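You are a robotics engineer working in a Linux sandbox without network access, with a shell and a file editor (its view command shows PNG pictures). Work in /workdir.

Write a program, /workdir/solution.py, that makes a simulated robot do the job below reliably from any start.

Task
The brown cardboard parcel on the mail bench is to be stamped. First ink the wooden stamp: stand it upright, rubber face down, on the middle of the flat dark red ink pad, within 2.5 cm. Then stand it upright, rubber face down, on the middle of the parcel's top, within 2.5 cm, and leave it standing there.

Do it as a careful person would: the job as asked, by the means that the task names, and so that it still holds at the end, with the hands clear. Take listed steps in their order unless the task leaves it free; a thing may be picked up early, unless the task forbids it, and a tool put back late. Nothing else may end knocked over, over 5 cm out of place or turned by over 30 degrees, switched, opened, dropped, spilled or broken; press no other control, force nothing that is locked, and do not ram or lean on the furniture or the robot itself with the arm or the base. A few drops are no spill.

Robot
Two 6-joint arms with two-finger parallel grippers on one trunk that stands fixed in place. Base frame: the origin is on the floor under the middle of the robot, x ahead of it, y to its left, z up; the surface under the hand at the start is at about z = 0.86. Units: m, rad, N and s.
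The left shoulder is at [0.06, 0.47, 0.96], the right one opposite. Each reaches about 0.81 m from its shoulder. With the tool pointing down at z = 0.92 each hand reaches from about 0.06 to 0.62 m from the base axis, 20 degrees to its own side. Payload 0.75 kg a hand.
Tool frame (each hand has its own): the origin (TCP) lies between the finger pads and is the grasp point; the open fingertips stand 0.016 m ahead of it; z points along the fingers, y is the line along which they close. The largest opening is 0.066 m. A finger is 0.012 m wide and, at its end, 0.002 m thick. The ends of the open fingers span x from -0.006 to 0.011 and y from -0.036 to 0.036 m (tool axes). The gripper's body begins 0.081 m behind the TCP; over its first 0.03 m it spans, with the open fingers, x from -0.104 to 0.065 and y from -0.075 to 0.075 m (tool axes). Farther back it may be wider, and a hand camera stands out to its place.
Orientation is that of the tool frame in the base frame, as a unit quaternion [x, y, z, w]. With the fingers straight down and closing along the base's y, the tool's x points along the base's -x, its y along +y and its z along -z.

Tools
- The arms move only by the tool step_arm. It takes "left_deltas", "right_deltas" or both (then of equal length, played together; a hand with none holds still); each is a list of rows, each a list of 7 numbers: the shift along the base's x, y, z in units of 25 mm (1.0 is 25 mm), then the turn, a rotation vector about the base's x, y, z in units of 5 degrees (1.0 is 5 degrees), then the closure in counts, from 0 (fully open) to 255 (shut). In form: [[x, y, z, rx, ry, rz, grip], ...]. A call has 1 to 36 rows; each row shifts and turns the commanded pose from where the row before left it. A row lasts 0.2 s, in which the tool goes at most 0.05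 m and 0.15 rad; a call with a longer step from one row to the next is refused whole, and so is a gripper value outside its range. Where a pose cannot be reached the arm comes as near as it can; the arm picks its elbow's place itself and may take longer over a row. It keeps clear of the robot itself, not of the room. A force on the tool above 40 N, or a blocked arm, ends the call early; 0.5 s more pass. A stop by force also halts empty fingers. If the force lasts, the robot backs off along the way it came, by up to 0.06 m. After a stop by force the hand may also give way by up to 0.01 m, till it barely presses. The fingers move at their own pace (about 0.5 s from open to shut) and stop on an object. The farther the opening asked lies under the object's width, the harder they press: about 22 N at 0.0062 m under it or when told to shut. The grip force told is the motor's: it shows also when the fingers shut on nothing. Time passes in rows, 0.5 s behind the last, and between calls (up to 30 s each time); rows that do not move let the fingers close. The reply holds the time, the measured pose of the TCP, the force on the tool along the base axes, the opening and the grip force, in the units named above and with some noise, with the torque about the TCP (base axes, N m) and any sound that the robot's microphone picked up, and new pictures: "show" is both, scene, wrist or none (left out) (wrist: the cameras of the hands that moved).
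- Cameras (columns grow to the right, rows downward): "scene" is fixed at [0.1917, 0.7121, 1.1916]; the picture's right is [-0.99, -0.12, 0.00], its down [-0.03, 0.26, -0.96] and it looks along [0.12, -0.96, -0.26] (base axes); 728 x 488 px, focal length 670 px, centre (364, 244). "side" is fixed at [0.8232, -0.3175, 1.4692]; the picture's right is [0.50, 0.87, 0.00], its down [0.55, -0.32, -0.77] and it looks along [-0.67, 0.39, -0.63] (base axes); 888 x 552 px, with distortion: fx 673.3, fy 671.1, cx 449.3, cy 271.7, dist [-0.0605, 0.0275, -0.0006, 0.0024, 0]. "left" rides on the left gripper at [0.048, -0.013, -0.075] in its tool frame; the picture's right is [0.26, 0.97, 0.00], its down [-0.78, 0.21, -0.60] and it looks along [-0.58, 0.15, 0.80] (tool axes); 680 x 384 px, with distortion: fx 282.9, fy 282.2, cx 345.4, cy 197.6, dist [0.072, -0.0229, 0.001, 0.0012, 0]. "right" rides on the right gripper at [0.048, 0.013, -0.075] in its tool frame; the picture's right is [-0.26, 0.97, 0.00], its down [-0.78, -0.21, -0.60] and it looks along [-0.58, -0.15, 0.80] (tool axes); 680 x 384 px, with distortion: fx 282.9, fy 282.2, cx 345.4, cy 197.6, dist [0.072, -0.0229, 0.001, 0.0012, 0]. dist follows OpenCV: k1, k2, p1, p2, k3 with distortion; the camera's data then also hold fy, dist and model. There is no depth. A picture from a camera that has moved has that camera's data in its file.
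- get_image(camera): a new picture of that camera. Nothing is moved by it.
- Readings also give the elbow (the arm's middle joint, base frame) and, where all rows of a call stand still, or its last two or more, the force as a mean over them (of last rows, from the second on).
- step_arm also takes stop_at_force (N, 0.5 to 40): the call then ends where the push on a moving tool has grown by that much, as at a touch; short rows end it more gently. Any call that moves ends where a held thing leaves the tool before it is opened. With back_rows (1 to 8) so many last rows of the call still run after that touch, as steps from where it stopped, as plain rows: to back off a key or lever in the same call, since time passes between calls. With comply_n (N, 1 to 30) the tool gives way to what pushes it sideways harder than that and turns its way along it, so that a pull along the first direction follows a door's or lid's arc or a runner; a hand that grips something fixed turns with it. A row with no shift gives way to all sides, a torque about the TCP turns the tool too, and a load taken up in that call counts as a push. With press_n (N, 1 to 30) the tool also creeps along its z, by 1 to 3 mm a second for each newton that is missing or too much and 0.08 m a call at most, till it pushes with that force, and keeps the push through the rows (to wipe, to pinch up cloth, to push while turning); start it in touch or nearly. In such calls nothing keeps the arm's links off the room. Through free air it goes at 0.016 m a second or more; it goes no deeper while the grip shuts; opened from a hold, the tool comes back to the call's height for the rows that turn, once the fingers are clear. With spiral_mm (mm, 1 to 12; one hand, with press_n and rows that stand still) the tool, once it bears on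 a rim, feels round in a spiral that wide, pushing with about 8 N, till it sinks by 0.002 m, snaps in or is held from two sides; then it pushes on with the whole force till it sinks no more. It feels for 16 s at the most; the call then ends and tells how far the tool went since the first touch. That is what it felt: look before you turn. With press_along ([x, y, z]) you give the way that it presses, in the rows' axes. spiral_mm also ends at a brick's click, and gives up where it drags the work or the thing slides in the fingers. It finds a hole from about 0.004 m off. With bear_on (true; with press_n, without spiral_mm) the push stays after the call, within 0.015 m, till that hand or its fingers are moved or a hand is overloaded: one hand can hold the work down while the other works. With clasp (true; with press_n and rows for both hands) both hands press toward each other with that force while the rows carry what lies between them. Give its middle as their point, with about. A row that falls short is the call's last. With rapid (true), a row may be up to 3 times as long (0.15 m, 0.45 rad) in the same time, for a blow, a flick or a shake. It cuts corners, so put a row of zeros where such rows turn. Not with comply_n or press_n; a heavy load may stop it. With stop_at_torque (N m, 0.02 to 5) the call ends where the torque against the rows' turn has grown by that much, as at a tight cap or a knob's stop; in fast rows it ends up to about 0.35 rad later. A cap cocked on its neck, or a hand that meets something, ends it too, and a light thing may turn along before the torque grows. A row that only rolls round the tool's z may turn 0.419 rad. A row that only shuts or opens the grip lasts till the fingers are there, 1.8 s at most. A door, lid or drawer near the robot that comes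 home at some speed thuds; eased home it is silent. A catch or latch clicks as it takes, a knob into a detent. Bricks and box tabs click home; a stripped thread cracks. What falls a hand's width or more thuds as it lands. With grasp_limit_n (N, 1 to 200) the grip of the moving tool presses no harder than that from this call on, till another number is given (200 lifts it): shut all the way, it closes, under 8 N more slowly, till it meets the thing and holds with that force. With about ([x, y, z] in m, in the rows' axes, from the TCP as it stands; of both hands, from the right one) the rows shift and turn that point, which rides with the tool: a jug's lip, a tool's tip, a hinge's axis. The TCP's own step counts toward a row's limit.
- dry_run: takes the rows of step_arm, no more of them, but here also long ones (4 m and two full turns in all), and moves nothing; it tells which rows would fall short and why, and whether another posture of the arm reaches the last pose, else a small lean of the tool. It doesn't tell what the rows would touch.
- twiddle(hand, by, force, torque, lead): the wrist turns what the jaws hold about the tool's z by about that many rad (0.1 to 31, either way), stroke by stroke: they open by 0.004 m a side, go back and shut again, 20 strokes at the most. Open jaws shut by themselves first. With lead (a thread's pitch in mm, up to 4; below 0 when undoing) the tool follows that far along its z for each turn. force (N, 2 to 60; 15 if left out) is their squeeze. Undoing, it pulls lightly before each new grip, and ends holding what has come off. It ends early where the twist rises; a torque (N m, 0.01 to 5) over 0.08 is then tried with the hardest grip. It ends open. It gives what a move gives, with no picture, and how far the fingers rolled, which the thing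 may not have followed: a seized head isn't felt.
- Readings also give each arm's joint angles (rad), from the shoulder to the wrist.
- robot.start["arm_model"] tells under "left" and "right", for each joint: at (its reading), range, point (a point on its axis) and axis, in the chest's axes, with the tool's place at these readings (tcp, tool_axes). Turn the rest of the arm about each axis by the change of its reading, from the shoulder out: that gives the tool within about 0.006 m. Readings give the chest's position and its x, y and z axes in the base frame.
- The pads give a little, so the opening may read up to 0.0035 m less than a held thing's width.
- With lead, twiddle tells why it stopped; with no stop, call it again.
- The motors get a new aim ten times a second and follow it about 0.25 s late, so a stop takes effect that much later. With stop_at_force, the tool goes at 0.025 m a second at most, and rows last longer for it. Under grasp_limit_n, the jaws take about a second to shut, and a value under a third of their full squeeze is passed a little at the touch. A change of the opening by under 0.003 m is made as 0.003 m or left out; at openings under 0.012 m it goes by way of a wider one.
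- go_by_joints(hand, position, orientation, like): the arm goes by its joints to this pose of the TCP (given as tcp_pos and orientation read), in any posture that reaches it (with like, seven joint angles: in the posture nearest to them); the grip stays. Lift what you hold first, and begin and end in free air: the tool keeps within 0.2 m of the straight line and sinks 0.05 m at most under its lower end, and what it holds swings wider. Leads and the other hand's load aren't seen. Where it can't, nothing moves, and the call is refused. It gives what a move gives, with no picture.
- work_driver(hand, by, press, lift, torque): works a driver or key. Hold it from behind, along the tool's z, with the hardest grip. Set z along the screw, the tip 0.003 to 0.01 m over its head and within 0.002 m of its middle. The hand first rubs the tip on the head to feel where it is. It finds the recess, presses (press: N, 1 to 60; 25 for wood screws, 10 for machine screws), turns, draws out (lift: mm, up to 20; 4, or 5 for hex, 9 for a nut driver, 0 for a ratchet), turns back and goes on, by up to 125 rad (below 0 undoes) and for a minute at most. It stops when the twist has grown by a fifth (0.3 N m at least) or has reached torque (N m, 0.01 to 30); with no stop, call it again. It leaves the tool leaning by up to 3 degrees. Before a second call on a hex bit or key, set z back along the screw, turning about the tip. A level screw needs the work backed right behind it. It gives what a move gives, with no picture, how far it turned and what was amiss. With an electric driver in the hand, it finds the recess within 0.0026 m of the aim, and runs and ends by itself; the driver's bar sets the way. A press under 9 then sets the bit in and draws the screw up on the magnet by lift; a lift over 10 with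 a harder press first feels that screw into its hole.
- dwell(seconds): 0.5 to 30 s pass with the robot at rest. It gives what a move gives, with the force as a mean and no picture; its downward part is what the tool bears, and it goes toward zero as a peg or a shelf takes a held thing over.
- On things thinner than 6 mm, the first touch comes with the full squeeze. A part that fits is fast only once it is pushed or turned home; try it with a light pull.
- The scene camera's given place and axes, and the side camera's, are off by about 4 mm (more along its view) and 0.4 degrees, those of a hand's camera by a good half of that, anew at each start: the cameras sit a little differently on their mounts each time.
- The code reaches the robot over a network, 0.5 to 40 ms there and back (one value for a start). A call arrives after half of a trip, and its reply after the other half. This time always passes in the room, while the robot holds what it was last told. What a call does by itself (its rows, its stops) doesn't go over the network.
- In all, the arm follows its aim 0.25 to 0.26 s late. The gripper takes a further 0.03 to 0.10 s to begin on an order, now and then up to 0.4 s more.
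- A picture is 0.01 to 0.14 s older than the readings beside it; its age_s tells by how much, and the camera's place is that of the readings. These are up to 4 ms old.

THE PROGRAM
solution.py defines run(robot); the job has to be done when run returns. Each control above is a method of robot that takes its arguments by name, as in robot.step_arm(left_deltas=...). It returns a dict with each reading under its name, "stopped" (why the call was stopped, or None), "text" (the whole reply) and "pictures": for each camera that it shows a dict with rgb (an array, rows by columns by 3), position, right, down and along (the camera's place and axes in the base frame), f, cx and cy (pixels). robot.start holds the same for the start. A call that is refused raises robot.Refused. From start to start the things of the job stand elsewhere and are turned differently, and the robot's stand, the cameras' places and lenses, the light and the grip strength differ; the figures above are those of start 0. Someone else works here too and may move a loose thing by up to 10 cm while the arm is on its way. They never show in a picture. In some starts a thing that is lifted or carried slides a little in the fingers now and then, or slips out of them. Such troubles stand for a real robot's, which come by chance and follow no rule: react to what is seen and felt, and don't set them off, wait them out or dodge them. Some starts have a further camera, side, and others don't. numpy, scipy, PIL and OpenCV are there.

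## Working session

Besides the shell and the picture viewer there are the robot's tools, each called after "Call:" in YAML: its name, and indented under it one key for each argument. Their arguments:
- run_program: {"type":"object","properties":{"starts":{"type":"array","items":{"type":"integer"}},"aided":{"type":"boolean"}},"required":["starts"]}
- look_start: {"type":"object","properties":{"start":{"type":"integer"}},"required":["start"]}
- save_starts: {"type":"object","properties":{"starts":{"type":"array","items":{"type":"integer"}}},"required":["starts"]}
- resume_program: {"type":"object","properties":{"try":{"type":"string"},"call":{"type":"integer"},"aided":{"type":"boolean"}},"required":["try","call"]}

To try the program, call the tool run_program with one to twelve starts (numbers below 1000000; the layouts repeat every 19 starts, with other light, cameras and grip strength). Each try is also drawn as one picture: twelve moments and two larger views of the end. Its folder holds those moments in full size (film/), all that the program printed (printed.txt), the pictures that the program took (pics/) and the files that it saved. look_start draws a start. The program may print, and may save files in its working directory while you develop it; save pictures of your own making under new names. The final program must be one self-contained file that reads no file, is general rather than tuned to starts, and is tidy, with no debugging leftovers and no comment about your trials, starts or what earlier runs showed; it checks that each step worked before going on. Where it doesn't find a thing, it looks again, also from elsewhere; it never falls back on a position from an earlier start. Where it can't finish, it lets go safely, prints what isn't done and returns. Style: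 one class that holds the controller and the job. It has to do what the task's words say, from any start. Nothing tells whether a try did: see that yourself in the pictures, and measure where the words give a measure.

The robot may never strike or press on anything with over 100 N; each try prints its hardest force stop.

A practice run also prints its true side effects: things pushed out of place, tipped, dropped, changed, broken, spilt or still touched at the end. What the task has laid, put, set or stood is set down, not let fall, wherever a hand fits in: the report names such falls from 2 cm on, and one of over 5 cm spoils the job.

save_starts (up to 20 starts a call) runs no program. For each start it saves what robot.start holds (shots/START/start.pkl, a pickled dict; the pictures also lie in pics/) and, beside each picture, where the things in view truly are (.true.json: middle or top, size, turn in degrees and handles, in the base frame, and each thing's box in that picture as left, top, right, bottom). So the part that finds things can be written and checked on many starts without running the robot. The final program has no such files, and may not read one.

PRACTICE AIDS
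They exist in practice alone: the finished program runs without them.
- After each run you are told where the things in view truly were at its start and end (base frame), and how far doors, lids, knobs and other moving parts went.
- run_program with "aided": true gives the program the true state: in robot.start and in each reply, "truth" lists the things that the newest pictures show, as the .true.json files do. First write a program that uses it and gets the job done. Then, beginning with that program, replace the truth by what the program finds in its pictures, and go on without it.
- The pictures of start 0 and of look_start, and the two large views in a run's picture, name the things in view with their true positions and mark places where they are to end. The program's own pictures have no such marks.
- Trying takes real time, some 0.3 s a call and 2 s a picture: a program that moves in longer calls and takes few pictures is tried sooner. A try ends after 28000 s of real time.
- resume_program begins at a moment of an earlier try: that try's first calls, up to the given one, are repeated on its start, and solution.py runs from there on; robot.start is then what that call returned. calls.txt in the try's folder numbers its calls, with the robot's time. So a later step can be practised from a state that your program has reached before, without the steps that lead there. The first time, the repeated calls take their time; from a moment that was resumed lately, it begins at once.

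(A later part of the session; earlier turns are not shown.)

Call:
run_program:
  starts: [209,211,212,214,217,219,220,222,223,225,227,240]

```text
start 209: the program ran to its end; ended at 154 s after 103 calls; force stops 0; side effects: none; picture: runs/021_start209/film.png
truly, at the start (base frame, m): paid stamp middle [0.331, 0.174, 0.896], turned -90.0 degrees; ink pad middle [0.467, 0.11, 0.866], turned -77.0 degrees; parcel middle [0.381, -0.154, 0.895], turned 5.0 degrees; plastic card middle [0.515, 0.26, 0.861], turned -90.0 degrees; stationery drawer middle [0.386, 0.195, 0.735], slid to 0.0 (shut 0.0, open 0.336); colored pencil middle [0.52, -0.3, 0.864], turned -90.0 degrees; gadget drawer middle [0.386, -0.215, 0.735], slid to 0.0 (shut 0.0, open 0.336); dog tracker middle [0.58, 0.16, 0.87], turned -10.0 degrees; colored pencil middle [0.56, -0.3, 0.864], turned -90.0 degrees; plastic card middle [0.59, 0.26, 0.861], turned -91.0 degrees; letter middle [0.63, -0.13, 0.861], turned -88.0 degrees; phone middle [0.63, 0.07, 0.865], turned -82.0 degrees; pencil sharpener crank middle [0.57, -0.41, 0.952], turned to 0.0 degrees (shut 0.0, open 360.0)
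truly, at the end (base frame, m): paid stamp middle [0.382, -0.155, 0.966], turned -96.0 degrees; ink pad middle [0.467, 0.11, 0.866], turned -77.0 degrees; parcel middle [0.381, -0.154, 0.895], turned 5.0 degrees; pencil sharpener crank middle [0.57, -0.41, 0.952], turned to 0.0 degrees (shut 0.0, open 360.0); colored pencil middle [0.52, -0.3, 0.864], turned -90.0 degrees; plastic card middle [0.515, 0.26, 0.861], turned -90.0 degrees; colored pencil middle [0.56, -0.3, 0.864], turned -90.0 degrees; plastic card middle [0.59, 0.26, 0.861], turned -91.0 degrees; gadget drawer middle [0.386, -0.215, 0.735], slid to 0.0 (shut 0.0, open 0.336); stationery drawer middle [0.386, 0.195, 0.735], slid to 0.0 (shut 0.0, open 0.336)
truly, parts that move: stationery drawer slides from 0 (shut) to 336 (open) mm: 0 at the start, 0 to 0 on the way, 0 at the end; gadget drawer slides from 0 (shut) to 336 (open) mm: 0 at the start, 0 to 0 on the way, 0 at the end; pencil sharpener crank turns from 0 (shut) to 360 (open) degrees: 0 at the start, 0 to 0 on the way, 0 at the end; weather radio crank turns from 0 (shut) to 360 (open) degrees: 0 at the start, 0 to 0 on the way, 0 at the end; weather radio switch slides from 0 (shut) to 32 (open) mm: 0 at the start, 0 to 0 on the way, 0 at the end
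Done: the inked stamp stands on the middle of the parcel.

start 211: the program ran to its end; ended at 176 s after 115 calls; force stops 0; side effects: none; picture: runs/021_start211/film.png
truly, at the start (base frame, m): paid stamp middle [0.505, -0.01, 0.896], turned -90.0 degrees; ink pad middle [0.408, 0.143, 0.866], turned 133.0 degrees; parcel middle [0.383, -0.112, 0.895], turned 176.0 degrees; plastic card middle [0.515, 0.26, 0.861], turned -90.0 degrees; colored pencil middle [0.52, -0.3, 0.864], turned -90.0 degrees; stationery drawer middle [0.386, 0.195, 0.735], slid to 0.0 (shut 0.0, open 0.336); gadget drawer middle [0.386, -0.215, 0.735], slid to 0.0 (shut 0.0, open 0.336); dog tracker middle [0.58, 0.16, 0.87], turned -10.0 degrees; colored pencil middle [0.56, -0.3, 0.864], turned -90.0 degrees; nickel coin middle [0.509, 0.37, 0.861], turned 123.0 degrees; plastic card middle [0.59, 0.26, 0.861], turned -91.0 degrees; letter middle [0.63, -0.13, 0.861], turned -88.0 degrees; phone middle [0.63, 0.07, 0.865], turned -82.0 degrees; pencil sharpener crank middle [0.57, -0.41, 0.952], turned to 0.0 degrees (shut 0.0, open 360.0)
truly, at the end (base frame, m): paid stamp middle [0.383, -0.112, 0.966], turned -104.0 degrees; ink pad middle [0.408, 0.142, 0.866], turned 133.0 degrees; parcel middle [0.383, -0.112, 0.895], turned 176.0 degrees; pencil sharpener crank middle [0.57, -0.41, 0.952], turned to 0.0 degrees (shut 0.0, open 360.0); nickel coin middle [0.509, 0.37, 0.861], turned 123.0 degrees; dime coin middle [0.51, 0.426, 0.861], turned 68.0 degrees; quarter coin middle [0.512, 0.459, 0.861], turned -90.0 degrees; plastic card middle [0.515, 0.26, 0.861], turned -90.0 degrees; colored pencil middle [0.52, -0.3, 0.864], turned -90.0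 degrees; quarter coin middle [0.515, 0.507, 0.861], turned 67.0 degrees; colored pencil middle [0.56, -0.3, 0.864], turned -90.0 degrees; penny coin middle [0.577, 0.426, 0.861], turned 119.0 degrees; quarter coin middle [0.574, 0.464, 0.861], turned 1.0 degrees; penny coin middle [0.577, 0.508, 0.861], turned 45.0 degrees; plastic card middle [0.59, 0.26, 0.861], turned -91.0 degrees; stationery drawer middle [0.386, 0.195, 0.735], slid to 0.0 (shut 0.0, open 0.336)
truly, parts that move: stationery drawer slides from 0 (shut) to 336 (open) mm: 0 at the start, 0 to 0 on the way, 0 at the end; gadget drawer slides from 0 (shut) to 336 (open) mm: 0 at the start, 0 to 0 on the way, 0 at the end; pencil sharpener crank turns from 0 (shut) to 360 (open) degrees: 0 at the start, 0 to 0 on the way, 0 at the end; weather radio crank turns from 0 (shut) to 360 (open) degrees: 0 at the start, 0 to 0 on the way, 0 at the end; weather radio switch slides from 0 (shut) to 32 (open) mm: 0 at the start, 0 to 0 on the way, 0 at the end
Done: the inked stamp stands on the middle of the parcel.

start 212: the program ran to its end; ended at 174 s after 119 calls; force stops 0; side effects: none; picture: runs/021_start212/film.png
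truly, at the start (base frame, m): paid stamp middle [0.479, -0.062, 0.896], turned -90.0 degrees; ink pad middle [0.364, 0.151, 0.866], turned 135.0 degrees; parcel middle [0.395, -0.243, 0.895], turned -106.0 degrees; plastic card middle [0.515, 0.16, 0.861], turned -90.0 degrees; dog tracker middle [0.58, 0.06, 0.87], turned -10.0 degrees; nickel coin middle [0.509, 0.27, 0.861], turned 123.0 degrees; colored pencil middle [0.52, -0.4, 0.864], turned -90.0 degrees; plastic card middle [0.59, 0.16, 0.861], turned -91.0 degrees; dime coin middle [0.51, 0.326, 0.861], turned 68.0 degrees; colored pencil middle [0.56, -0.4, 0.864], turned -90.0 degrees; phone middle [0.63, -0.03, 0.865], turned -82.0 degrees; letter middle [0.63, -0.23, 0.861], turned -88.0 degrees; quarter coin middle [0.512, 0.359, 0.861], turned -90.0 degrees; pencil sharpener crank middle [0.57, -0.51, 0.952], turned to 0.0 degrees (shut 0.0, open 360.0)
truly, at the end (base frame, m): paid stamp middle [0.394, -0.244, 0.966], turned -115.0 degrees; ink pad middle [0.364, 0.151, 0.866], turned 135.0 degrees; parcel middle [0.395, -0.243, 0.895], turned -106.0 degrees; quarter coin middle [0.512, 0.359, 0.861], turned -90.0 degrees; dime coin middle [0.51, 0.326, 0.861], turned 68.0 degrees; quarter coin middle [0.515, 0.407, 0.861], turned 67.0 degrees; colored pencil middle [0.52, -0.4, 0.864], turned -90.0 degrees; nickel coin middle [0.509, 0.27, 0.861], turned 123.0 degrees; pencil sharpener crank middle [0.57, -0.51, 0.952], turned to 0.0 degrees (shut 0.0, open 360.0); alkaline battery middle [0.527, 0.524, 0.867], turned -101.0 degrees; colored pencil middle [0.56, -0.4, 0.864], turned -90.0 degrees; quarter coin middle [0.574, 0.364, 0.861], turned 1.0 degrees; penny coin middle [0.577, 0.326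, 0.861], turned 119.0 degrees; penny coin middle [0.577, 0.408, 0.861], turned 45.0 degrees; gadget drawer middle [0.386, -0.315, 0.735], slid to 0.0 (shut 0.0, open 0.336); plastic card middle [0.515, 0.16, 0.861], turned -90.0 degrees
truly, parts that move: pencil sharpener crank turns from 0 (shut) to 360 (open) degrees: 0 at the start, 0 to 0 on the way, 0 at the end; label drawer slides from 0 (shut) to 336 (open) mm: 0 at the start, 0 to 0 on the way, 0 at the end; weather radio crank turns from 0 (shut) to 360 (open) degrees: 0 at the start, 0 to 0 on the way, 0 at the end; stationery drawer slides from 0 (shut) to 336 (open) mm: 0 at the start, 0 to 0 on the way, 0 at the end; gadget drawer slides from 0 (shut) to 336 (open) mm: 0 at the start, 0 to 0 on the way, 0 at the end
Done: the inked stamp stands on the middle of the parcel.

start 214: the program ran to its end; ended at 172 s after 117 calls; force stops 0; side effects: none; picture: runs/021_start214/film.png
truly, at the start (base frame, m): paid stamp middle [0.495, -0.018, 0.896], turned -90.0 degrees; ink pad middle [0.331, 0.135, 0.866], turned -53.0 degrees; parcel middle [0.454, -0.183, 0.895], turned -109.0 degrees; colored pencil middle [0.57, -0.3, 0.864], turned -90.0 degrees; gadget drawer middle [0.436, -0.215, 0.735], slid to 0.0 (shut 0.0, open 0.336); stationery drawer middle [0.436, 0.195, 0.735], slid to 0.0 (shut 0.0, open 0.336); plastic card middle [0.565, 0.26, 0.861], turned -90.0 degrees; colored pencil middle [0.61, -0.3, 0.864], turned -90.0 degrees; pencil sharpener crank middle [0.62, -0.41, 0.952], turned to 0.0 degrees (shut 0.0, open 360.0); dog tracker middle [0.63, 0.16, 0.87], turned -10.0 degrees; letter middle [0.68, -0.13, 0.861], turned -88.0 degrees; nickel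 coin middle [0.559, 0.37, 0.861], turned 123.0 degrees
truly, at the end (base frame, m): paid stamp middle [0.453, -0.183, 0.966], turned -124.0 degrees; ink pad middle [0.331, 0.135, 0.866], turned -53.0 degrees; parcel middle [0.454, -0.183, 0.895], turned -109.0 degrees; pencil sharpener crank middle [0.62, -0.41, 0.952], turned to 0.0 degrees (shut 0.0, open 360.0); plastic card middle [0.565, 0.26, 0.861], turned -90.0 degrees; colored pencil middle [0.57, -0.3, 0.864], turned -90.0 degrees; colored pencil middle [0.61, -0.3, 0.864], turned -90.0 degrees
truly, parts that move: gadget drawer slides from 0 (shut) to 336 (open) mm: 0 at the start, 0 to 0 on the way, 0 at the end; stationery drawer slides from 0 (shut) to 336 (open) mm: 0 at the start, 0 to 0 on the way, 0 at the end; pencil sharpener crank turns from 0 (shut) to 360 (open) degrees: 0 at the start, 0 to 0 on the way, 0 at the end; weather radio crank turns from 0 (shut) to 360 (open) degrees: 0 at the start, 0 to 0 on the way, 0 at the end; weather radio switch slides from 0 (shut) to 32 (open) mm: 0 at the start, 0 to 0 on the way, 0 at the end
Done: the inked stamp stands on the middle of the parcel.

start 217: the program ran to its end; ended at 161 s after 115 calls; force stops 0; side effects: none; picture: runs/021_start217/film.png
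truly, at the start (base frame, m): paid stamp middle [0.295, 0.084, 0.896], turned -90.0 degrees; ink pad middle [0.319, 0.262, 0.866], turned 4.0 degrees; parcel middle [0.405, -0.034, 0.895], turned 13.0 degrees; plastic card middle [0.515, 0.31, 0.861], turned -90.0 degrees; dog tracker middle [0.58, 0.21, 0.87], turned -10.0 degrees; nickel coin middle [0.509, 0.42, 0.861], turned 123.0 degrees; plastic card middle [0.59, 0.31, 0.861], turned -91.0 degrees; dime coin middle [0.51, 0.476, 0.861], turned 68.0 degrees; stationery drawer middle [0.386, 0.245, 0.735], slid to 0.0 (shut 0.0, open 0.336); phone middle [0.63, 0.12, 0.865], turned -82.0 degrees; quarter coin middle [0.512, 0.509, 0.861], turned -90.0 degrees; penny coin middle [0.577, 0.476, 0.861], turned 119.0 degrees; gadget drawer middle [0.386, -0.165, 0.735], slid to 0.0 (shut 0.0, open 0.336); colored pencil middle [0.52, -0.25, 0.864], turned -90.0 degrees; quarter coin middle [0.574, 0.514, 0.861], turned 1.0 degrees; quarter coin middle [0.515, 0.557, 0.861], turned 67.0 degrees
truly, at the end (base frame, m): paid stamp middle [0.407, -0.032, 0.966], turned -85.0 degrees; ink pad middle [0.319, 0.262, 0.866], turned 4.0 degrees; parcel middle [0.405, -0.034, 0.895], turned 13.0 degrees; pencil sharpener crank middle [0.57, -0.36, 0.952], turned to 0.0 degrees (shut 0.0, open 360.0); nickel coin middle [0.509, 0.42, 0.861], turned 123.0 degrees; plastic card middle [0.515, 0.31, 0.861], turned -90.0 degrees; dime coin middle [0.51, 0.476, 0.861], turned 68.0 degrees; colored pencil middle [0.52, -0.25, 0.864], turned -90.0 degrees; quarter coin middle [0.512, 0.509, 0.861], turned -90.0 degrees; colored pencil middle [0.56, -0.25, 0.864], turned -90.0 degrees; quarter coin middle [0.515, 0.557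, 0.861], turned 67.0 degrees; plastic card middle [0.59, 0.31, 0.861], turned -91.0 degrees; stationery drawer middle [0.386, 0.245, 0.735], slid to 0.0 (shut 0.0, open 0.336); penny coin middle [0.577, 0.476, 0.861], turned 119.0 degrees; quarter coin middle [0.574, 0.514, 0.861], turned 1.0 degrees; dog tracker middle [0.58, 0.21, 0.87], turned -10.0 degrees
truly, parts that move: stationery drawer slides from 0 (shut) to 336 (open) mm: 0 at the start, 0 to 0 on the way, 0 at the end; gadget drawer slides from 0 (shut) to 336 (open) mm: 0 at the start, 0 to 0 on the way, 0 at the end; pencil sharpener crank turns from 0 (shut) to 360 (open) degrees: 0 at the start, 0 to 0 on the way, 0 at the end; weather radio crank turns from 0 (shut) to 360 (open) degrees: 0 at the start, 0 to 0 on the way, 0 at the end; weather radio switch slides from 0 (shut) to 32 (open) mm: 0 at the start, 0 to 0 on the way, 0 at the end
Done: the inked stamp stands on the middle of the parcel.

start 219: the program ran to its end; ended at 150 s after 102 calls; force stops 0; side effects: none; picture: runs/021_start219/film.png
truly, at the start (base frame, m): paid stamp middle [0.426, 0.164, 0.896], turned -90.0 degrees; ink pad middle [0.317, 0.193, 0.866], turned -68.0 degrees; parcel middle [0.4, -0.047, 0.895], turned -123.0 degrees; plastic card middle [0.515, 0.26, 0.861], turned -90.0 degrees; nickel coin middle [0.509, 0.37, 0.861], turned 123.0 degrees; dog tracker middle [0.58, 0.16, 0.87], turned -10.0 degrees; plastic card middle [0.59, 0.26, 0.861], turned -91.0 degrees; dime coin middle [0.51, 0.426, 0.861], turned 68.0 degrees; quarter coin middle [0.512, 0.459, 0.861], turned -90.0 degrees; penny coin middle [0.577, 0.426, 0.861], turned 119.0 degrees; phone middle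 [0.63, 0.07, 0.865], turned -82.0 degrees; quarter coin middle [0.516, 0.506, 0.861], turned 67.0 degrees; quarter coin middle [0.574, 0.464, 0.861], turned 1.0 degrees; colored pencil middle [0.52, -0.3, 0.864], turned -90.0 degrees; penny coin middle [0.577, 0.508, 0.861], turned 45.0 degrees; letter middle [0.63, -0.13, 0.861], turned -88.0 degrees
truly, at the end (base frame, m): paid stamp middle [0.399, -0.045, 0.966], turned -105.0 degrees; ink pad middle [0.317, 0.193, 0.866], turned -68.0 degrees; parcel middle [0.4, -0.047, 0.895], turned -123.0 degrees; pencil sharpener crank middle [0.57, -0.41, 0.952], turned to 0.0 degrees (shut 0.0, open 360.0); nickel coin middle [0.509, 0.37, 0.861], turned 123.0 degrees; dime coin middle [0.51, 0.426, 0.861], turned 68.0 degrees; colored pencil middle [0.52, -0.3, 0.864], turned -90.0 degrees; quarter coin middle [0.512, 0.459, 0.861], turned -90.0 degrees; plastic card middle [0.515, 0.26, 0.861], turned -90.0 degrees; quarter coin middle [0.516, 0.506, 0.861], turned 67.0 degrees; colored pencil middle [0.56, -0.3, 0.864], turned -90.0 degrees; penny coin middle [0.577, 0.426, 0.861], turned 119.0 degrees; quarter coin middle [0.574, 0.464, 0.861], turned 1.0 degrees; penny coin middle [0.577, 0.508, 0.861], turned 45.0 degrees; plastic card middle [0.59, 0.26, 0.861], turned -91.0 degrees; gadget drawer middle [0.386, -0.215, 0.735], slid to 0.0 (shut 0.0, open 0.336)
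truly, parts that move: pencil sharpener crank turns from 0 (shut) to 360 (open) degrees: 0 at the start, 0 to 0 on the way, 0 at the end; stationery drawer slides from 0 (shut) to 336 (open) mm: 0 at the start, 0 to 0 on the way, 0 at the end; weather radio crank turns from 0 (shut) to 360 (open) degrees: 0 at the start, 0 to 0 on the way, 0 at the end; weather radio switch slides from 0 (shut) to 32 (open) mm: 0 at the start, 0 to 0 on the way, 0 at the end; gadget drawer slides from 0 (shut) to 336 (open) mm: 0 at the start, 0 to 0 on the way, 0 at the end
Done: the inked stamp stands on the middle of the parcel.

start 220: the program ran to its end; ended at 161 s after 115 calls; force stops 2, the hardest at 40 N; side effects: none; picture: runs/021_start220/film.png
truly, at the start (base frame, m): paid stamp middle [0.252, 0.051, 0.896], turned -90.0 degrees; ink pad middle [0.296, 0.177, 0.866], turned -2.0 degrees; parcel middle [0.383, -0.164, 0.895], turned -52.0 degrees; plastic card middle [0.515, 0.31, 0.861], turned -90.0 degrees; dog tracker middle [0.58, 0.21, 0.87], turned -10.0 degrees; stationery drawer middle [0.386, 0.245, 0.735], slid to 0.0 (shut 0.0, open 0.336); colored pencil middle [0.52, -0.25, 0.864], turned -90.0 degrees; gadget drawer middle [0.386, -0.165, 0.735], slid to 0.0 (shut 0.0, open 0.336); plastic card middle [0.59, 0.31, 0.861], turned -91.0 degrees; nickel coin middle [0.509, 0.42, 0.861], turned 123.0 degrees; phone middle [0.63, 0.12, 0.865], turned -82.0 degrees; colored pencil middle [0.56, -0.25, 0.864], turned -90.0 degrees; letter middle [0.63, -0.08, 0.861], turned -88.0 degrees; dime coin middle [0.51, 0.476, 0.861], turned 68.0 degrees; pencil sharpener crank middle [0.57, -0.36, 0.952], turned to 0.0 degrees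 (shut 0.0, open 360.0)
truly, at the end (base frame, m): paid stamp middle [0.382, -0.165, 0.966], turned -102.0 degrees; ink pad middle [0.297, 0.176, 0.866], turned -2.0 degrees; parcel middle [0.383, -0.164, 0.895], turned -52.0 degrees; pencil sharpener crank middle [0.57, -0.36, 0.952], turned to 0.0 degrees (shut 0.0, open 360.0); nickel coin middle [0.509, 0.42, 0.861], turned 123.0 degrees; plastic card middle [0.515, 0.31, 0.861], turned -90.0 degrees; dime coin middle [0.51, 0.476, 0.861], turned 68.0 degrees; colored pencil middle [0.52, -0.25, 0.864], turned -90.0 degrees; quarter coin middle [0.512, 0.509, 0.861], turned -90.0 degrees; quarter coin middle [0.516, 0.556, 0.861], turned 67.0 degrees; colored pencil middle [0.56, -0.25, 0.864], turned -90.0 degrees; stationery drawer middle [0.386, 0.245, 0.735], slid to 0.0 (shut 0.0, open 0.336); plastic card middle [0.59, 0.31, 0.861], turned -91.0 degrees; penny coin middle [0.577, 0.476, 0.861], turned 119.0 degrees; dog tracker middle [0.58, 0.21, 0.87], turned -10.0 degrees; quarter coin middle [0.574, 0.514, 0.861], turned 1.0 degrees
truly, parts that move: stationery drawer slides from 0 (shut) to 336 (open) mm: 0 at the start, 0 to 0 on the way, 0 at the end; gadget drawer slides from 0 (shut) to 336 (open) mm: 0 at the start, 0 to 0 on the way, 0 at the end; pencil sharpener crank turns from 0 (shut) to 360 (open) degrees: 0 at the start, 0 to 0 on the way, 0 at the end; weather radio crank turns from 0 (shut) to 360 (open) degrees: 0 at the start, 0 to 0 on the way, 0 at the end
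Done: the inked stamp stands on the middle of the parcel.

start 222: the program ran to its end; ended at 163 s after 111 calls; force stops 0; side effects: none; picture: runs/021_start222/film.png
truly, at the start (base frame, m): paid stamp middle [0.241, -0.008, 0.896], turned -90.0 degrees; ink pad middle [0.357, 0.291, 0.866], turned -27.0 degrees; parcel middle [0.405, -0.038, 0.895], turned 117.0 degrees; plastic card middle [0.515, 0.26, 0.861], turned -90.0 degrees; nickel coin middle [0.509, 0.37, 0.861], turned 123.0 degrees; dime coin middle [0.51, 0.426, 0.861], turned 68.0 degrees; quarter coin middle [0.512, 0.459, 0.861], turned -90.0 degrees; plastic card middle [0.59, 0.26, 0.861], turned -91.0 degrees; dog tracker middle [0.58, 0.16, 0.87], turned -10.0 degrees; stationery drawer middle [0.386, 0.195, 0.735], slid to 0.0 (shut 0.0, open 0.336); penny coin middle [0.577, 0.426, 0.861], turned 119.0 degrees; quarter coin middle [0.515, 0.507, 0.861], turned 67.0 degrees; quarter coin middle [0.574, 0.464, 0.861], turned 1.0 degrees; gadget drawer middle [0.386, -0.215, 0.735], slid to 0.0 (shut 0.0, open 0.336); colored pencil middle [0.52, -0.3, 0.864], turned -90.0 degrees; penny coin middle [0.577, 0.508, 0.861], turned 45.0 degrees
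truly, at the end (base frame, m): paid stamp middle [0.405, -0.038, 0.966], turned -76.0 degrees; ink pad middle [0.356, 0.291, 0.866], turned -27.0 degrees; parcel middle [0.405, -0.038, 0.895], turned 117.0 degrees; pencil sharpener crank middle [0.57, -0.41, 0.952], turned to 0.0 degrees (shut 0.0, open 360.0); nickel coin middle [0.509, 0.37, 0.861], turned 123.0 degrees; dime coin middle [0.51, 0.426, 0.861], turned 68.0 degrees; quarter coin middle [0.512, 0.459, 0.861], turned -90.0 degrees; colored pencil middle [0.52, -0.3, 0.864], turned -90.0 degrees; plastic card middle [0.515, 0.26, 0.861], turned -90.0 degrees; quarter coin middle [0.515, 0.507, 0.861], turned 67.0 degrees; colored pencil middle [0.56, -0.3, 0.864], turned -90.0 degrees; penny coin middle [0.577, 0.426, 0.861], turned 119.0 degrees; quarter coin middle [0.574, 0.464, 0.861], turned 1.0 degrees; penny coin middle [0.577, 0.508, 0.861], turned 45.0 degrees; plastic card middle [0.59, 0.26, 0.861], turned -91.0 degrees; gadget drawer middle [0.386, -0.215, 0.735], slid to 0.0 (shut 0.0, open 0.336)
truly, parts that move: stationery drawer slides from 0 (shut) to 336 (open) mm: 0 at the start, 0 to 0 on the way, 0 at the end; gadget drawer slides from 0 (shut) to 336 (open) mm: 0 at the start, 0 to 0 on the way, 0 at the end; pencil sharpener crank turns from 0 (shut) to 360 (open) degrees: 0 at the start, 0 to 0 on the way, 0 at the end; weather radio crank turns from 0 (shut) to 360 (open) degrees: 0 at the start, 0 to 0 on the way, 0 at the end; weather radio switch slides from 0 (shut) to 32 (open) mm: 0 at the start, 0 to 0 on the way, 0 at the end
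Done: the inked stamp stands on the middle of the parcel.

start 223: the program ran to its end; ended at 157 s after 108 calls; force stops 0; side effects: none; picture: runs/021_start223/film.png
truly, at the start (base frame, m): paid stamp middle [0.299, -0.008, 0.896], turned -90.0 degrees; ink pad middle [0.399, 0.236, 0.866], turned -7.0 degrees; parcel middle [0.423, -0.024, 0.895], turned 63.0 degrees; plastic card middle [0.515, 0.26, 0.861], turned -90.0 degrees; nickel coin middle [0.509, 0.37, 0.861], turned 123.0 degrees; dime coin middle [0.51, 0.426, 0.861], turned 68.0 degrees; plastic card middle [0.59, 0.26, 0.861], turned -91.0 degrees; dog tracker middle [0.58, 0.16, 0.87], turned -10.0 degrees; quarter coin middle [0.512, 0.459, 0.861], turned -90.0 degrees; penny coin middle [0.577, 0.426, 0.861], turned 119.0 degrees; quarter coin middle [0.515, 0.507, 0.861], turned 67.0 degrees; quarter coin middle [0.574, 0.464, 0.861], turned 1.0 degrees; colored pencil middle [0.52, -0.3, 0.864], turned -90.0 degrees; phone middle [0.63, 0.07, 0.865], turned -82.0 degrees; penny coin middle [0.577, 0.508, 0.861], turned 45.0 degrees; letter middle [0.63, -0.13, 0.861], turned -88.0 degrees
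truly, at the end (base frame, m): paid stamp middle [0.421, -0.023, 0.966], turned -79.0 degrees; ink pad middle [0.398, 0.237, 0.866], turned -7.0 degrees; parcel middle [0.423, -0.024, 0.895], turned 63.0 degrees; pencil sharpener crank middle [0.57, -0.41, 0.952], turned to 0.0 degrees (shut 0.0, open 360.0); nickel coin middle [0.509, 0.37, 0.861], turned 123.0 degrees; dime coin middle [0.51, 0.426, 0.861], turned 68.0 degrees; quarter coin middle [0.512, 0.459, 0.861], turned -90.0 degrees; colored pencil middle [0.52, -0.3, 0.864], turned -90.0 degrees; plastic card middle [0.515, 0.26, 0.861], turned -90.0 degrees; quarter coin middle [0.515, 0.507, 0.861], turned 67.0 degrees; colored pencil middle [0.56, -0.3, 0.864], turned -90.0 degrees; penny coin middle [0.577, 0.426, 0.861], turned 119.0 degrees; quarter coin middle [0.574, 0.464, 0.861], turned 1.0 degrees; penny coin middle [0.577, 0.508, 0.861], turned 45.0 degrees; plastic card middle [0.59, 0.26, 0.861], turned -91.0 degrees; gadget drawer middle [0.386, -0.215, 0.735], slid to 0.0 (shut 0.0, open 0.336)
truly, parts that move: pencil sharpener crank turns from 0 (shut) to 360 (open) degrees: 0 at the start, 0 to 0 on the way, 0 at the end; stationery drawer slides from 0 (shut) to 336 (open) mm: 0 at the start, 0 to 0 on the way, 0 at the end; coin counter clear button slides from 0 (shut) to 2 (open) mm: -0 at the start, -0 to -0 on the way, -0 at the end; weather radio crank turns from 0 (shut) to 360 (open) degrees: 0 at the start, 0 to 0 on the way, 0 at the end; weather radio switch slides from 0 (shut) to 32 (open) mm: 0 at the start, 0 to 0 on the way, 0 at the end; gadget drawer slides from 0 (shut) to 336 (open) mm: 0 at the start, 0 to 0 on the way, 0 at the end
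Done: the inked stamp stands on the middle of the parcel.

start 225: the program ran to its end; ended at 168 s after 117 calls; force stops 0; side effects: none; picture: runs/021_start225/film.png
truly, at the start (base frame, m): paid stamp middle [0.306, 0.015, 0.896], turned -90.0 degrees; ink pad middle [0.413, 0.293, 0.866], turned 171.0 degrees; parcel middle [0.412, -0.135, 0.895], turned 13.0 degrees; plastic card middle [0.515, 0.26, 0.861], turned -90.0 degrees; nickel coin middle [0.509, 0.37, 0.861], turned 123.0 degrees; dime coin middle [0.51, 0.426, 0.861], turned 68.0 degrees; plastic card middle [0.59, 0.26, 0.861], turned -91.0 degrees; dog tracker middle [0.58, 0.16, 0.87], turned -10.0 degrees; quarter coin middle [0.512, 0.459, 0.861], turned -90.0 degrees; penny coin middle [0.577, 0.426, 0.861], turned 119.0 degrees; quarter coin middle [0.515, 0.507, 0.861], turned 67.0 degrees; quarter coin middle [0.574, 0.464, 0.861], turned 1.0 degrees; phone middle [0.63, 0.07, 0.865], turned -82.0 degrees; penny coin middle [0.577, 0.508, 0.861], turned 45.0 degrees; gadget drawer middle [0.386, -0.215, 0.735], slid to 0.0 (shut 0.0, open 0.336); colored pencil middle [0.52, -0.3, 0.864], turned -90.0 degrees
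truly, at the end (base frame, m): paid stamp middle [0.409, -0.138, 0.966], turned -92.0 degrees; ink pad middle [0.413, 0.293, 0.866], turned 171.0 degrees; parcel middle [0.412, -0.135, 0.895], turned 13.0 degrees; nickel coin middle [0.509, 0.37, 0.861], turned 123.0 degrees; pencil sharpener crank middle [0.57, -0.41, 0.952], turned to 0.0 degrees (shut 0.0, open 360.0); dime coin middle [0.51, 0.426, 0.861], turned 68.0 degrees; quarter coin middle [0.512, 0.459, 0.861], turned -90.0 degrees; colored pencil middle [0.52, -0.3, 0.864], turned -90.0 degrees; plastic card middle [0.515, 0.26, 0.861], turned -90.0 degrees; quarter coin middle [0.515, 0.507, 0.861], turned 67.0 degrees; colored pencil middle [0.56, -0.3, 0.864], turned -90.0 degrees; penny coin middle [0.577, 0.426, 0.861], turned 119.0 degrees; quarter coin middle [0.574, 0.464, 0.861], turned 1.0 degrees; penny coin middle [0.577, 0.508, 0.861], turned 45.0 degrees; plastic card middle [0.59, 0.26, 0.861], turned -91.0 degrees; gadget drawer middle [0.386, -0.215, 0.735], slid to 0.0 (shut 0.0, open 0.336)
truly, parts that move: gadget drawer slides from 0 (shut) to 336 (open) mm: 0 at the start, 0 to 0 on the way, 0 at the end; pencil sharpener crank turns from 0 (shut) to 360 (open) degrees: 0 at the start, 0 to 0 on the way, 0 at the end; stationery drawer slides from 0 (shut) to 336 (open) mm: 0 at the start, 0 to 0 on the way, 0 at the end; coin counter clear button slides from 0 (shut) to 2 (open) mm: -0 at the start, -0 to -0 on the way, -0 at the end; weather radio crank turns from 0 (shut) to 360 (open) degrees: 0 at the start, 0 to 0 on the way, 0 at the end; weather radio switch slides from 0 (shut) to 32 (open) mm: 0 at the start, 0 to 0 on the way, 0 at the end
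Done: the inked stamp stands on the middle of the parcel.

start 227: the program ran to its end; ended at 173 s after 117 calls; force stops 0; side effects: none; picture: runs/021_start227/film.png
truly, at the start (base frame, m): paid stamp middle [0.366, -0.011, 0.896], turned -90.0 degrees; ink pad middle [0.417, 0.267, 0.866], turned -46.0 degrees; parcel middle [0.399, -0.189, 0.895], turned -123.0 degrees; plastic card middle [0.515, 0.31, 0.861], turned -90.0 degrees; dog tracker middle [0.58, 0.21, 0.87], turned -10.0 degrees; colored pencil middle [0.52, -0.25, 0.864], turned -90.0 degrees; plastic card middle [0.59, 0.31, 0.861], turned -91.0 degrees; nickel coin middle [0.509, 0.42, 0.861], turned 123.0 degrees; phone middle [0.63, 0.12, 0.865], turned -82.0 degrees; colored pencil middle [0.56, -0.25, 0.864], turned -90.0 degrees; pencil sharpener crank middle [0.57, -0.36, 0.952], turned to 0.0 degrees (shut 0.0, open 360.0); dime coin middle [0.51, 0.476, 0.861], turned 68.0 degrees; letter middle [0.63, -0.08, 0.861], turned -88.0 degrees; quarter coin middle [0.512, 0.509, 0.861], turned -90.0 degrees
truly, at the end (base frame, m): paid stamp middle [0.399, -0.193, 0.966], turned -96.0 degrees; ink pad middle [0.417, 0.268, 0.866], turned -47.0 degrees; parcel middle [0.4, -0.19, 0.895], turned -123.0 degrees; pencil sharpener crank middle [0.57, -0.36, 0.952], turned to 0.0 degrees (shut 0.0, open 360.0); nickel coin middle [0.509, 0.42, 0.861], turned 123.0 degrees; plastic card middle [0.515, 0.31, 0.861], turned -90.0 degrees; dime coin middle [0.51, 0.476, 0.861], turned 68.0 degrees; quarter coin middle [0.512, 0.509, 0.861], turned -90.0 degrees; colored pencil middle [0.52, -0.25, 0.864], turned -90.0 degrees; quarter coin middle [0.515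, 0.557, 0.861], turned 67.0 degrees; colored pencil middle [0.56, -0.25, 0.864], turned -90.0 degrees; penny coin middle [0.577, 0.476, 0.861], turned 119.0 degrees; plastic card middle [0.59, 0.31, 0.861], turned -91.0 degrees; quarter coin middle [0.574, 0.514, 0.861], turned 1.0 degrees; dog tracker middle [0.58, 0.21, 0.87], turned -10.0 degrees
truly, parts that move: pencil sharpener crank turns from 0 (shut) to 360 (open) degrees: 0 at the start, 0 to 0 on the way, 0 at the end; weather radio crank turns from 0 (shut) to 360 (open) degrees: 0 at the start, 0 to 0 on the way, 0 at the end; stationery drawer slides from 0 (shut) to 336 (open) mm: 0 at the start, 0 to 0 on the way, 0 at the end; gadget drawer slides from 0 (shut) to 336 (open) mm: 0 at the start, 0 to 0 on the way, 0 at the end; weather radio switch slides from 0 (shut) to 32 (open) mm: 0 at the start, 0 to 0 on the way, 0 at the end
Done: the inked stamp stands on the middle of the parcel.

start 240: the program ran to its end; ended at 177 s after 124 calls; force stops 4, the hardest at 40 N; side effects: none; picture: runs/021_start240/film.png
truly, at the start (base frame, m): paid stamp middle [0.452, 0.016, 0.896], turned -90.0 degrees; ink pad middle [0.409, 0.236, 0.866], turned -9.0 degrees; parcel middle [0.39, -0.226, 0.895], turned -1.0 degrees; plastic card middle [0.515, 0.26, 0.861], turned -90.0 degrees; colored pencil middle [0.52, -0.3, 0.864], turned -90.0 degrees; dog tracker middle [0.58, 0.16, 0.87], turned -10.0 degrees; colored pencil middle [0.56, -0.3, 0.864], turned -90.0 degrees; nickel coin middle [0.509, 0.37, 0.861], turned 123.0 degrees; plastic card middle [0.59, 0.26, 0.861], turned -91.0 degrees; pencil sharpener crank middle [0.57, -0.41, 0.952], turned to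 0.0 degrees (shut 0.0, open 360.0); letter middle [0.63, -0.13, 0.861], turned -88.0 degrees; phone middle [0.63, 0.07, 0.865], turned -82.0 degrees; quarter coin middle [0.512, 0.459, 0.861], turned -90.0 degrees
truly, at the end (base frame, m): paid stamp middle [0.39, -0.222, 0.966], turned -102.0 degrees; ink pad middle [0.408, 0.236, 0.866], turned -9.0 degrees; parcel middle [0.39, -0.226, 0.895], turned -1.0 degrees; pencil sharpener crank middle [0.57, -0.41, 0.952], turned to 0.0 degrees (shut 0.0, open 360.0); colored pencil middle [0.52, -0.3, 0.864], turned -90.0 degrees; plastic card middle [0.515, 0.26, 0.861], turned -90.0 degrees; colored pencil middle [0.56, -0.3, 0.864], turned -90.0 degrees; plastic card middle [0.59, 0.26, 0.861], turned -91.0 degrees; gadget drawer middle [0.386, -0.215, 0.735], slid to 0.0 (shut 0.0, open 0.336)
truly, parts that move: pencil sharpener crank turns from 0 (shut) to 360 (open) degrees: 0 at the start, 0 to 0 on the way, 0 at the end; weather radio crank turns from 0 (shut) to 360 (open) degrees: 0 at the start, 0 to 0 on the way, 0 at the end; stationery drawer slides from 0 (shut) to 336 (open) mm: 0 at the start, 0 to 0 on the way, 0 at the end; coin counter clear button slides from 0 (shut) to 2 (open) mm: -0 at the start, -0 to -0 on the way, -0 at the end; coin counter count button slides from 0 (shut) to 2 (open) mm: -0 at the start, -0 to -0 on the way, -0 at the end; gadget drawer slides from 0 (shut) to 336 (open) mm: 0 at the start, 0 to 0 on the way, 0 at the end; weather radio switch slides from 0 (shut) to 32 (open) mm: 0 at the start, 0 to 0 on the way, 0 at the end
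Done: the inked stamp stands on the middle of the parcel.
```

```bash
cd /workdir && python padcheck.py 021 && cmp solution.py runs/021_start240/solution.py && echo same-file && python - <<'E'
import cv2,numpy as np
a=[cv2.imread(f'runs/021_start{s}/film.png')[:600] for s in (220,240)]
cv2.imwrite('tmp/f.png',np.vstack(a))
E
```

```text
same-file
```

View /workdir/tmp/o.png

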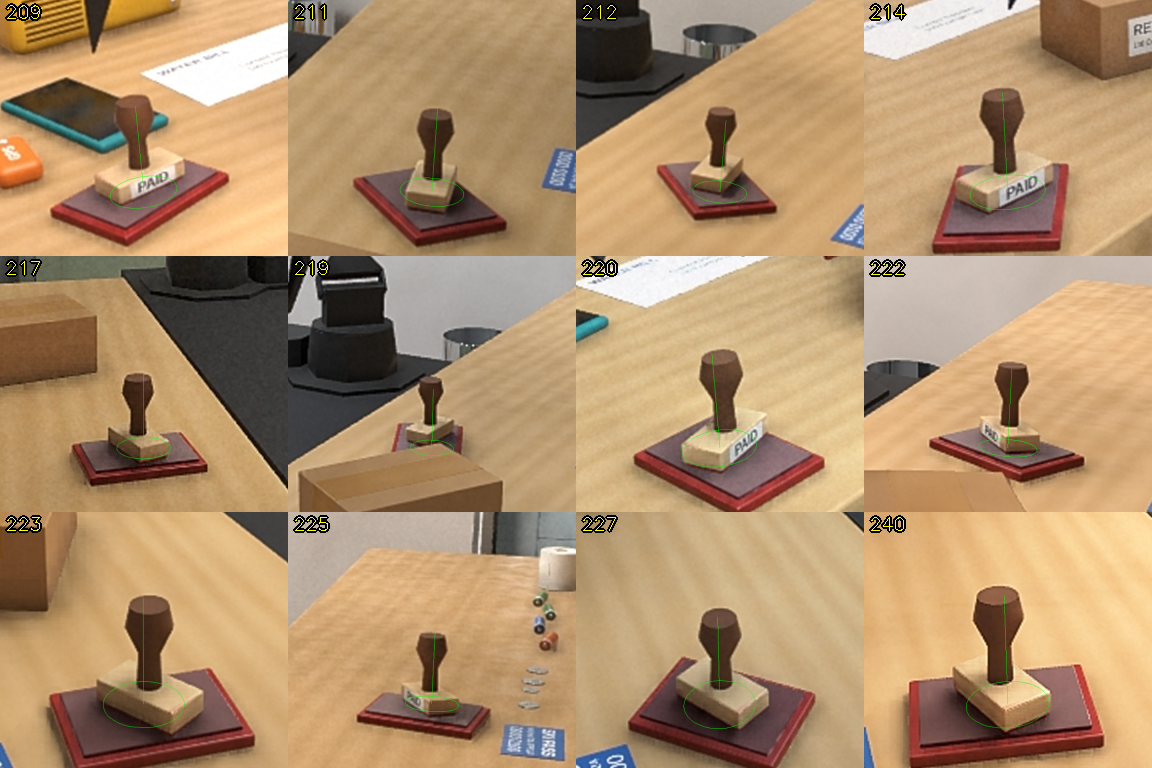

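View /workdir/tmp/f.png

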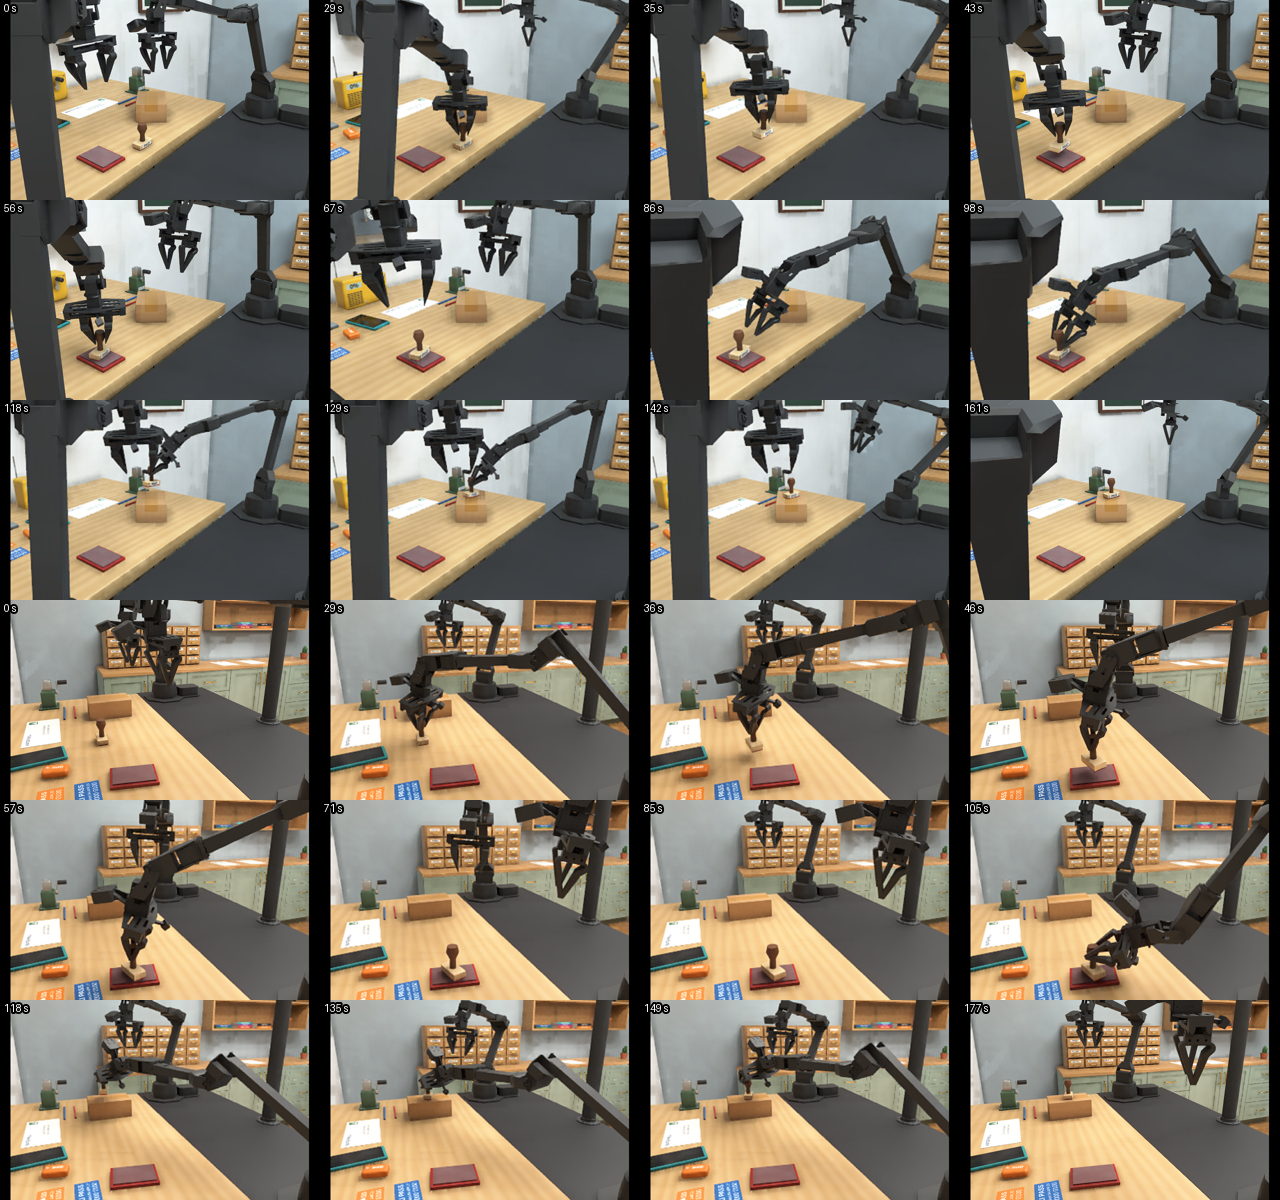

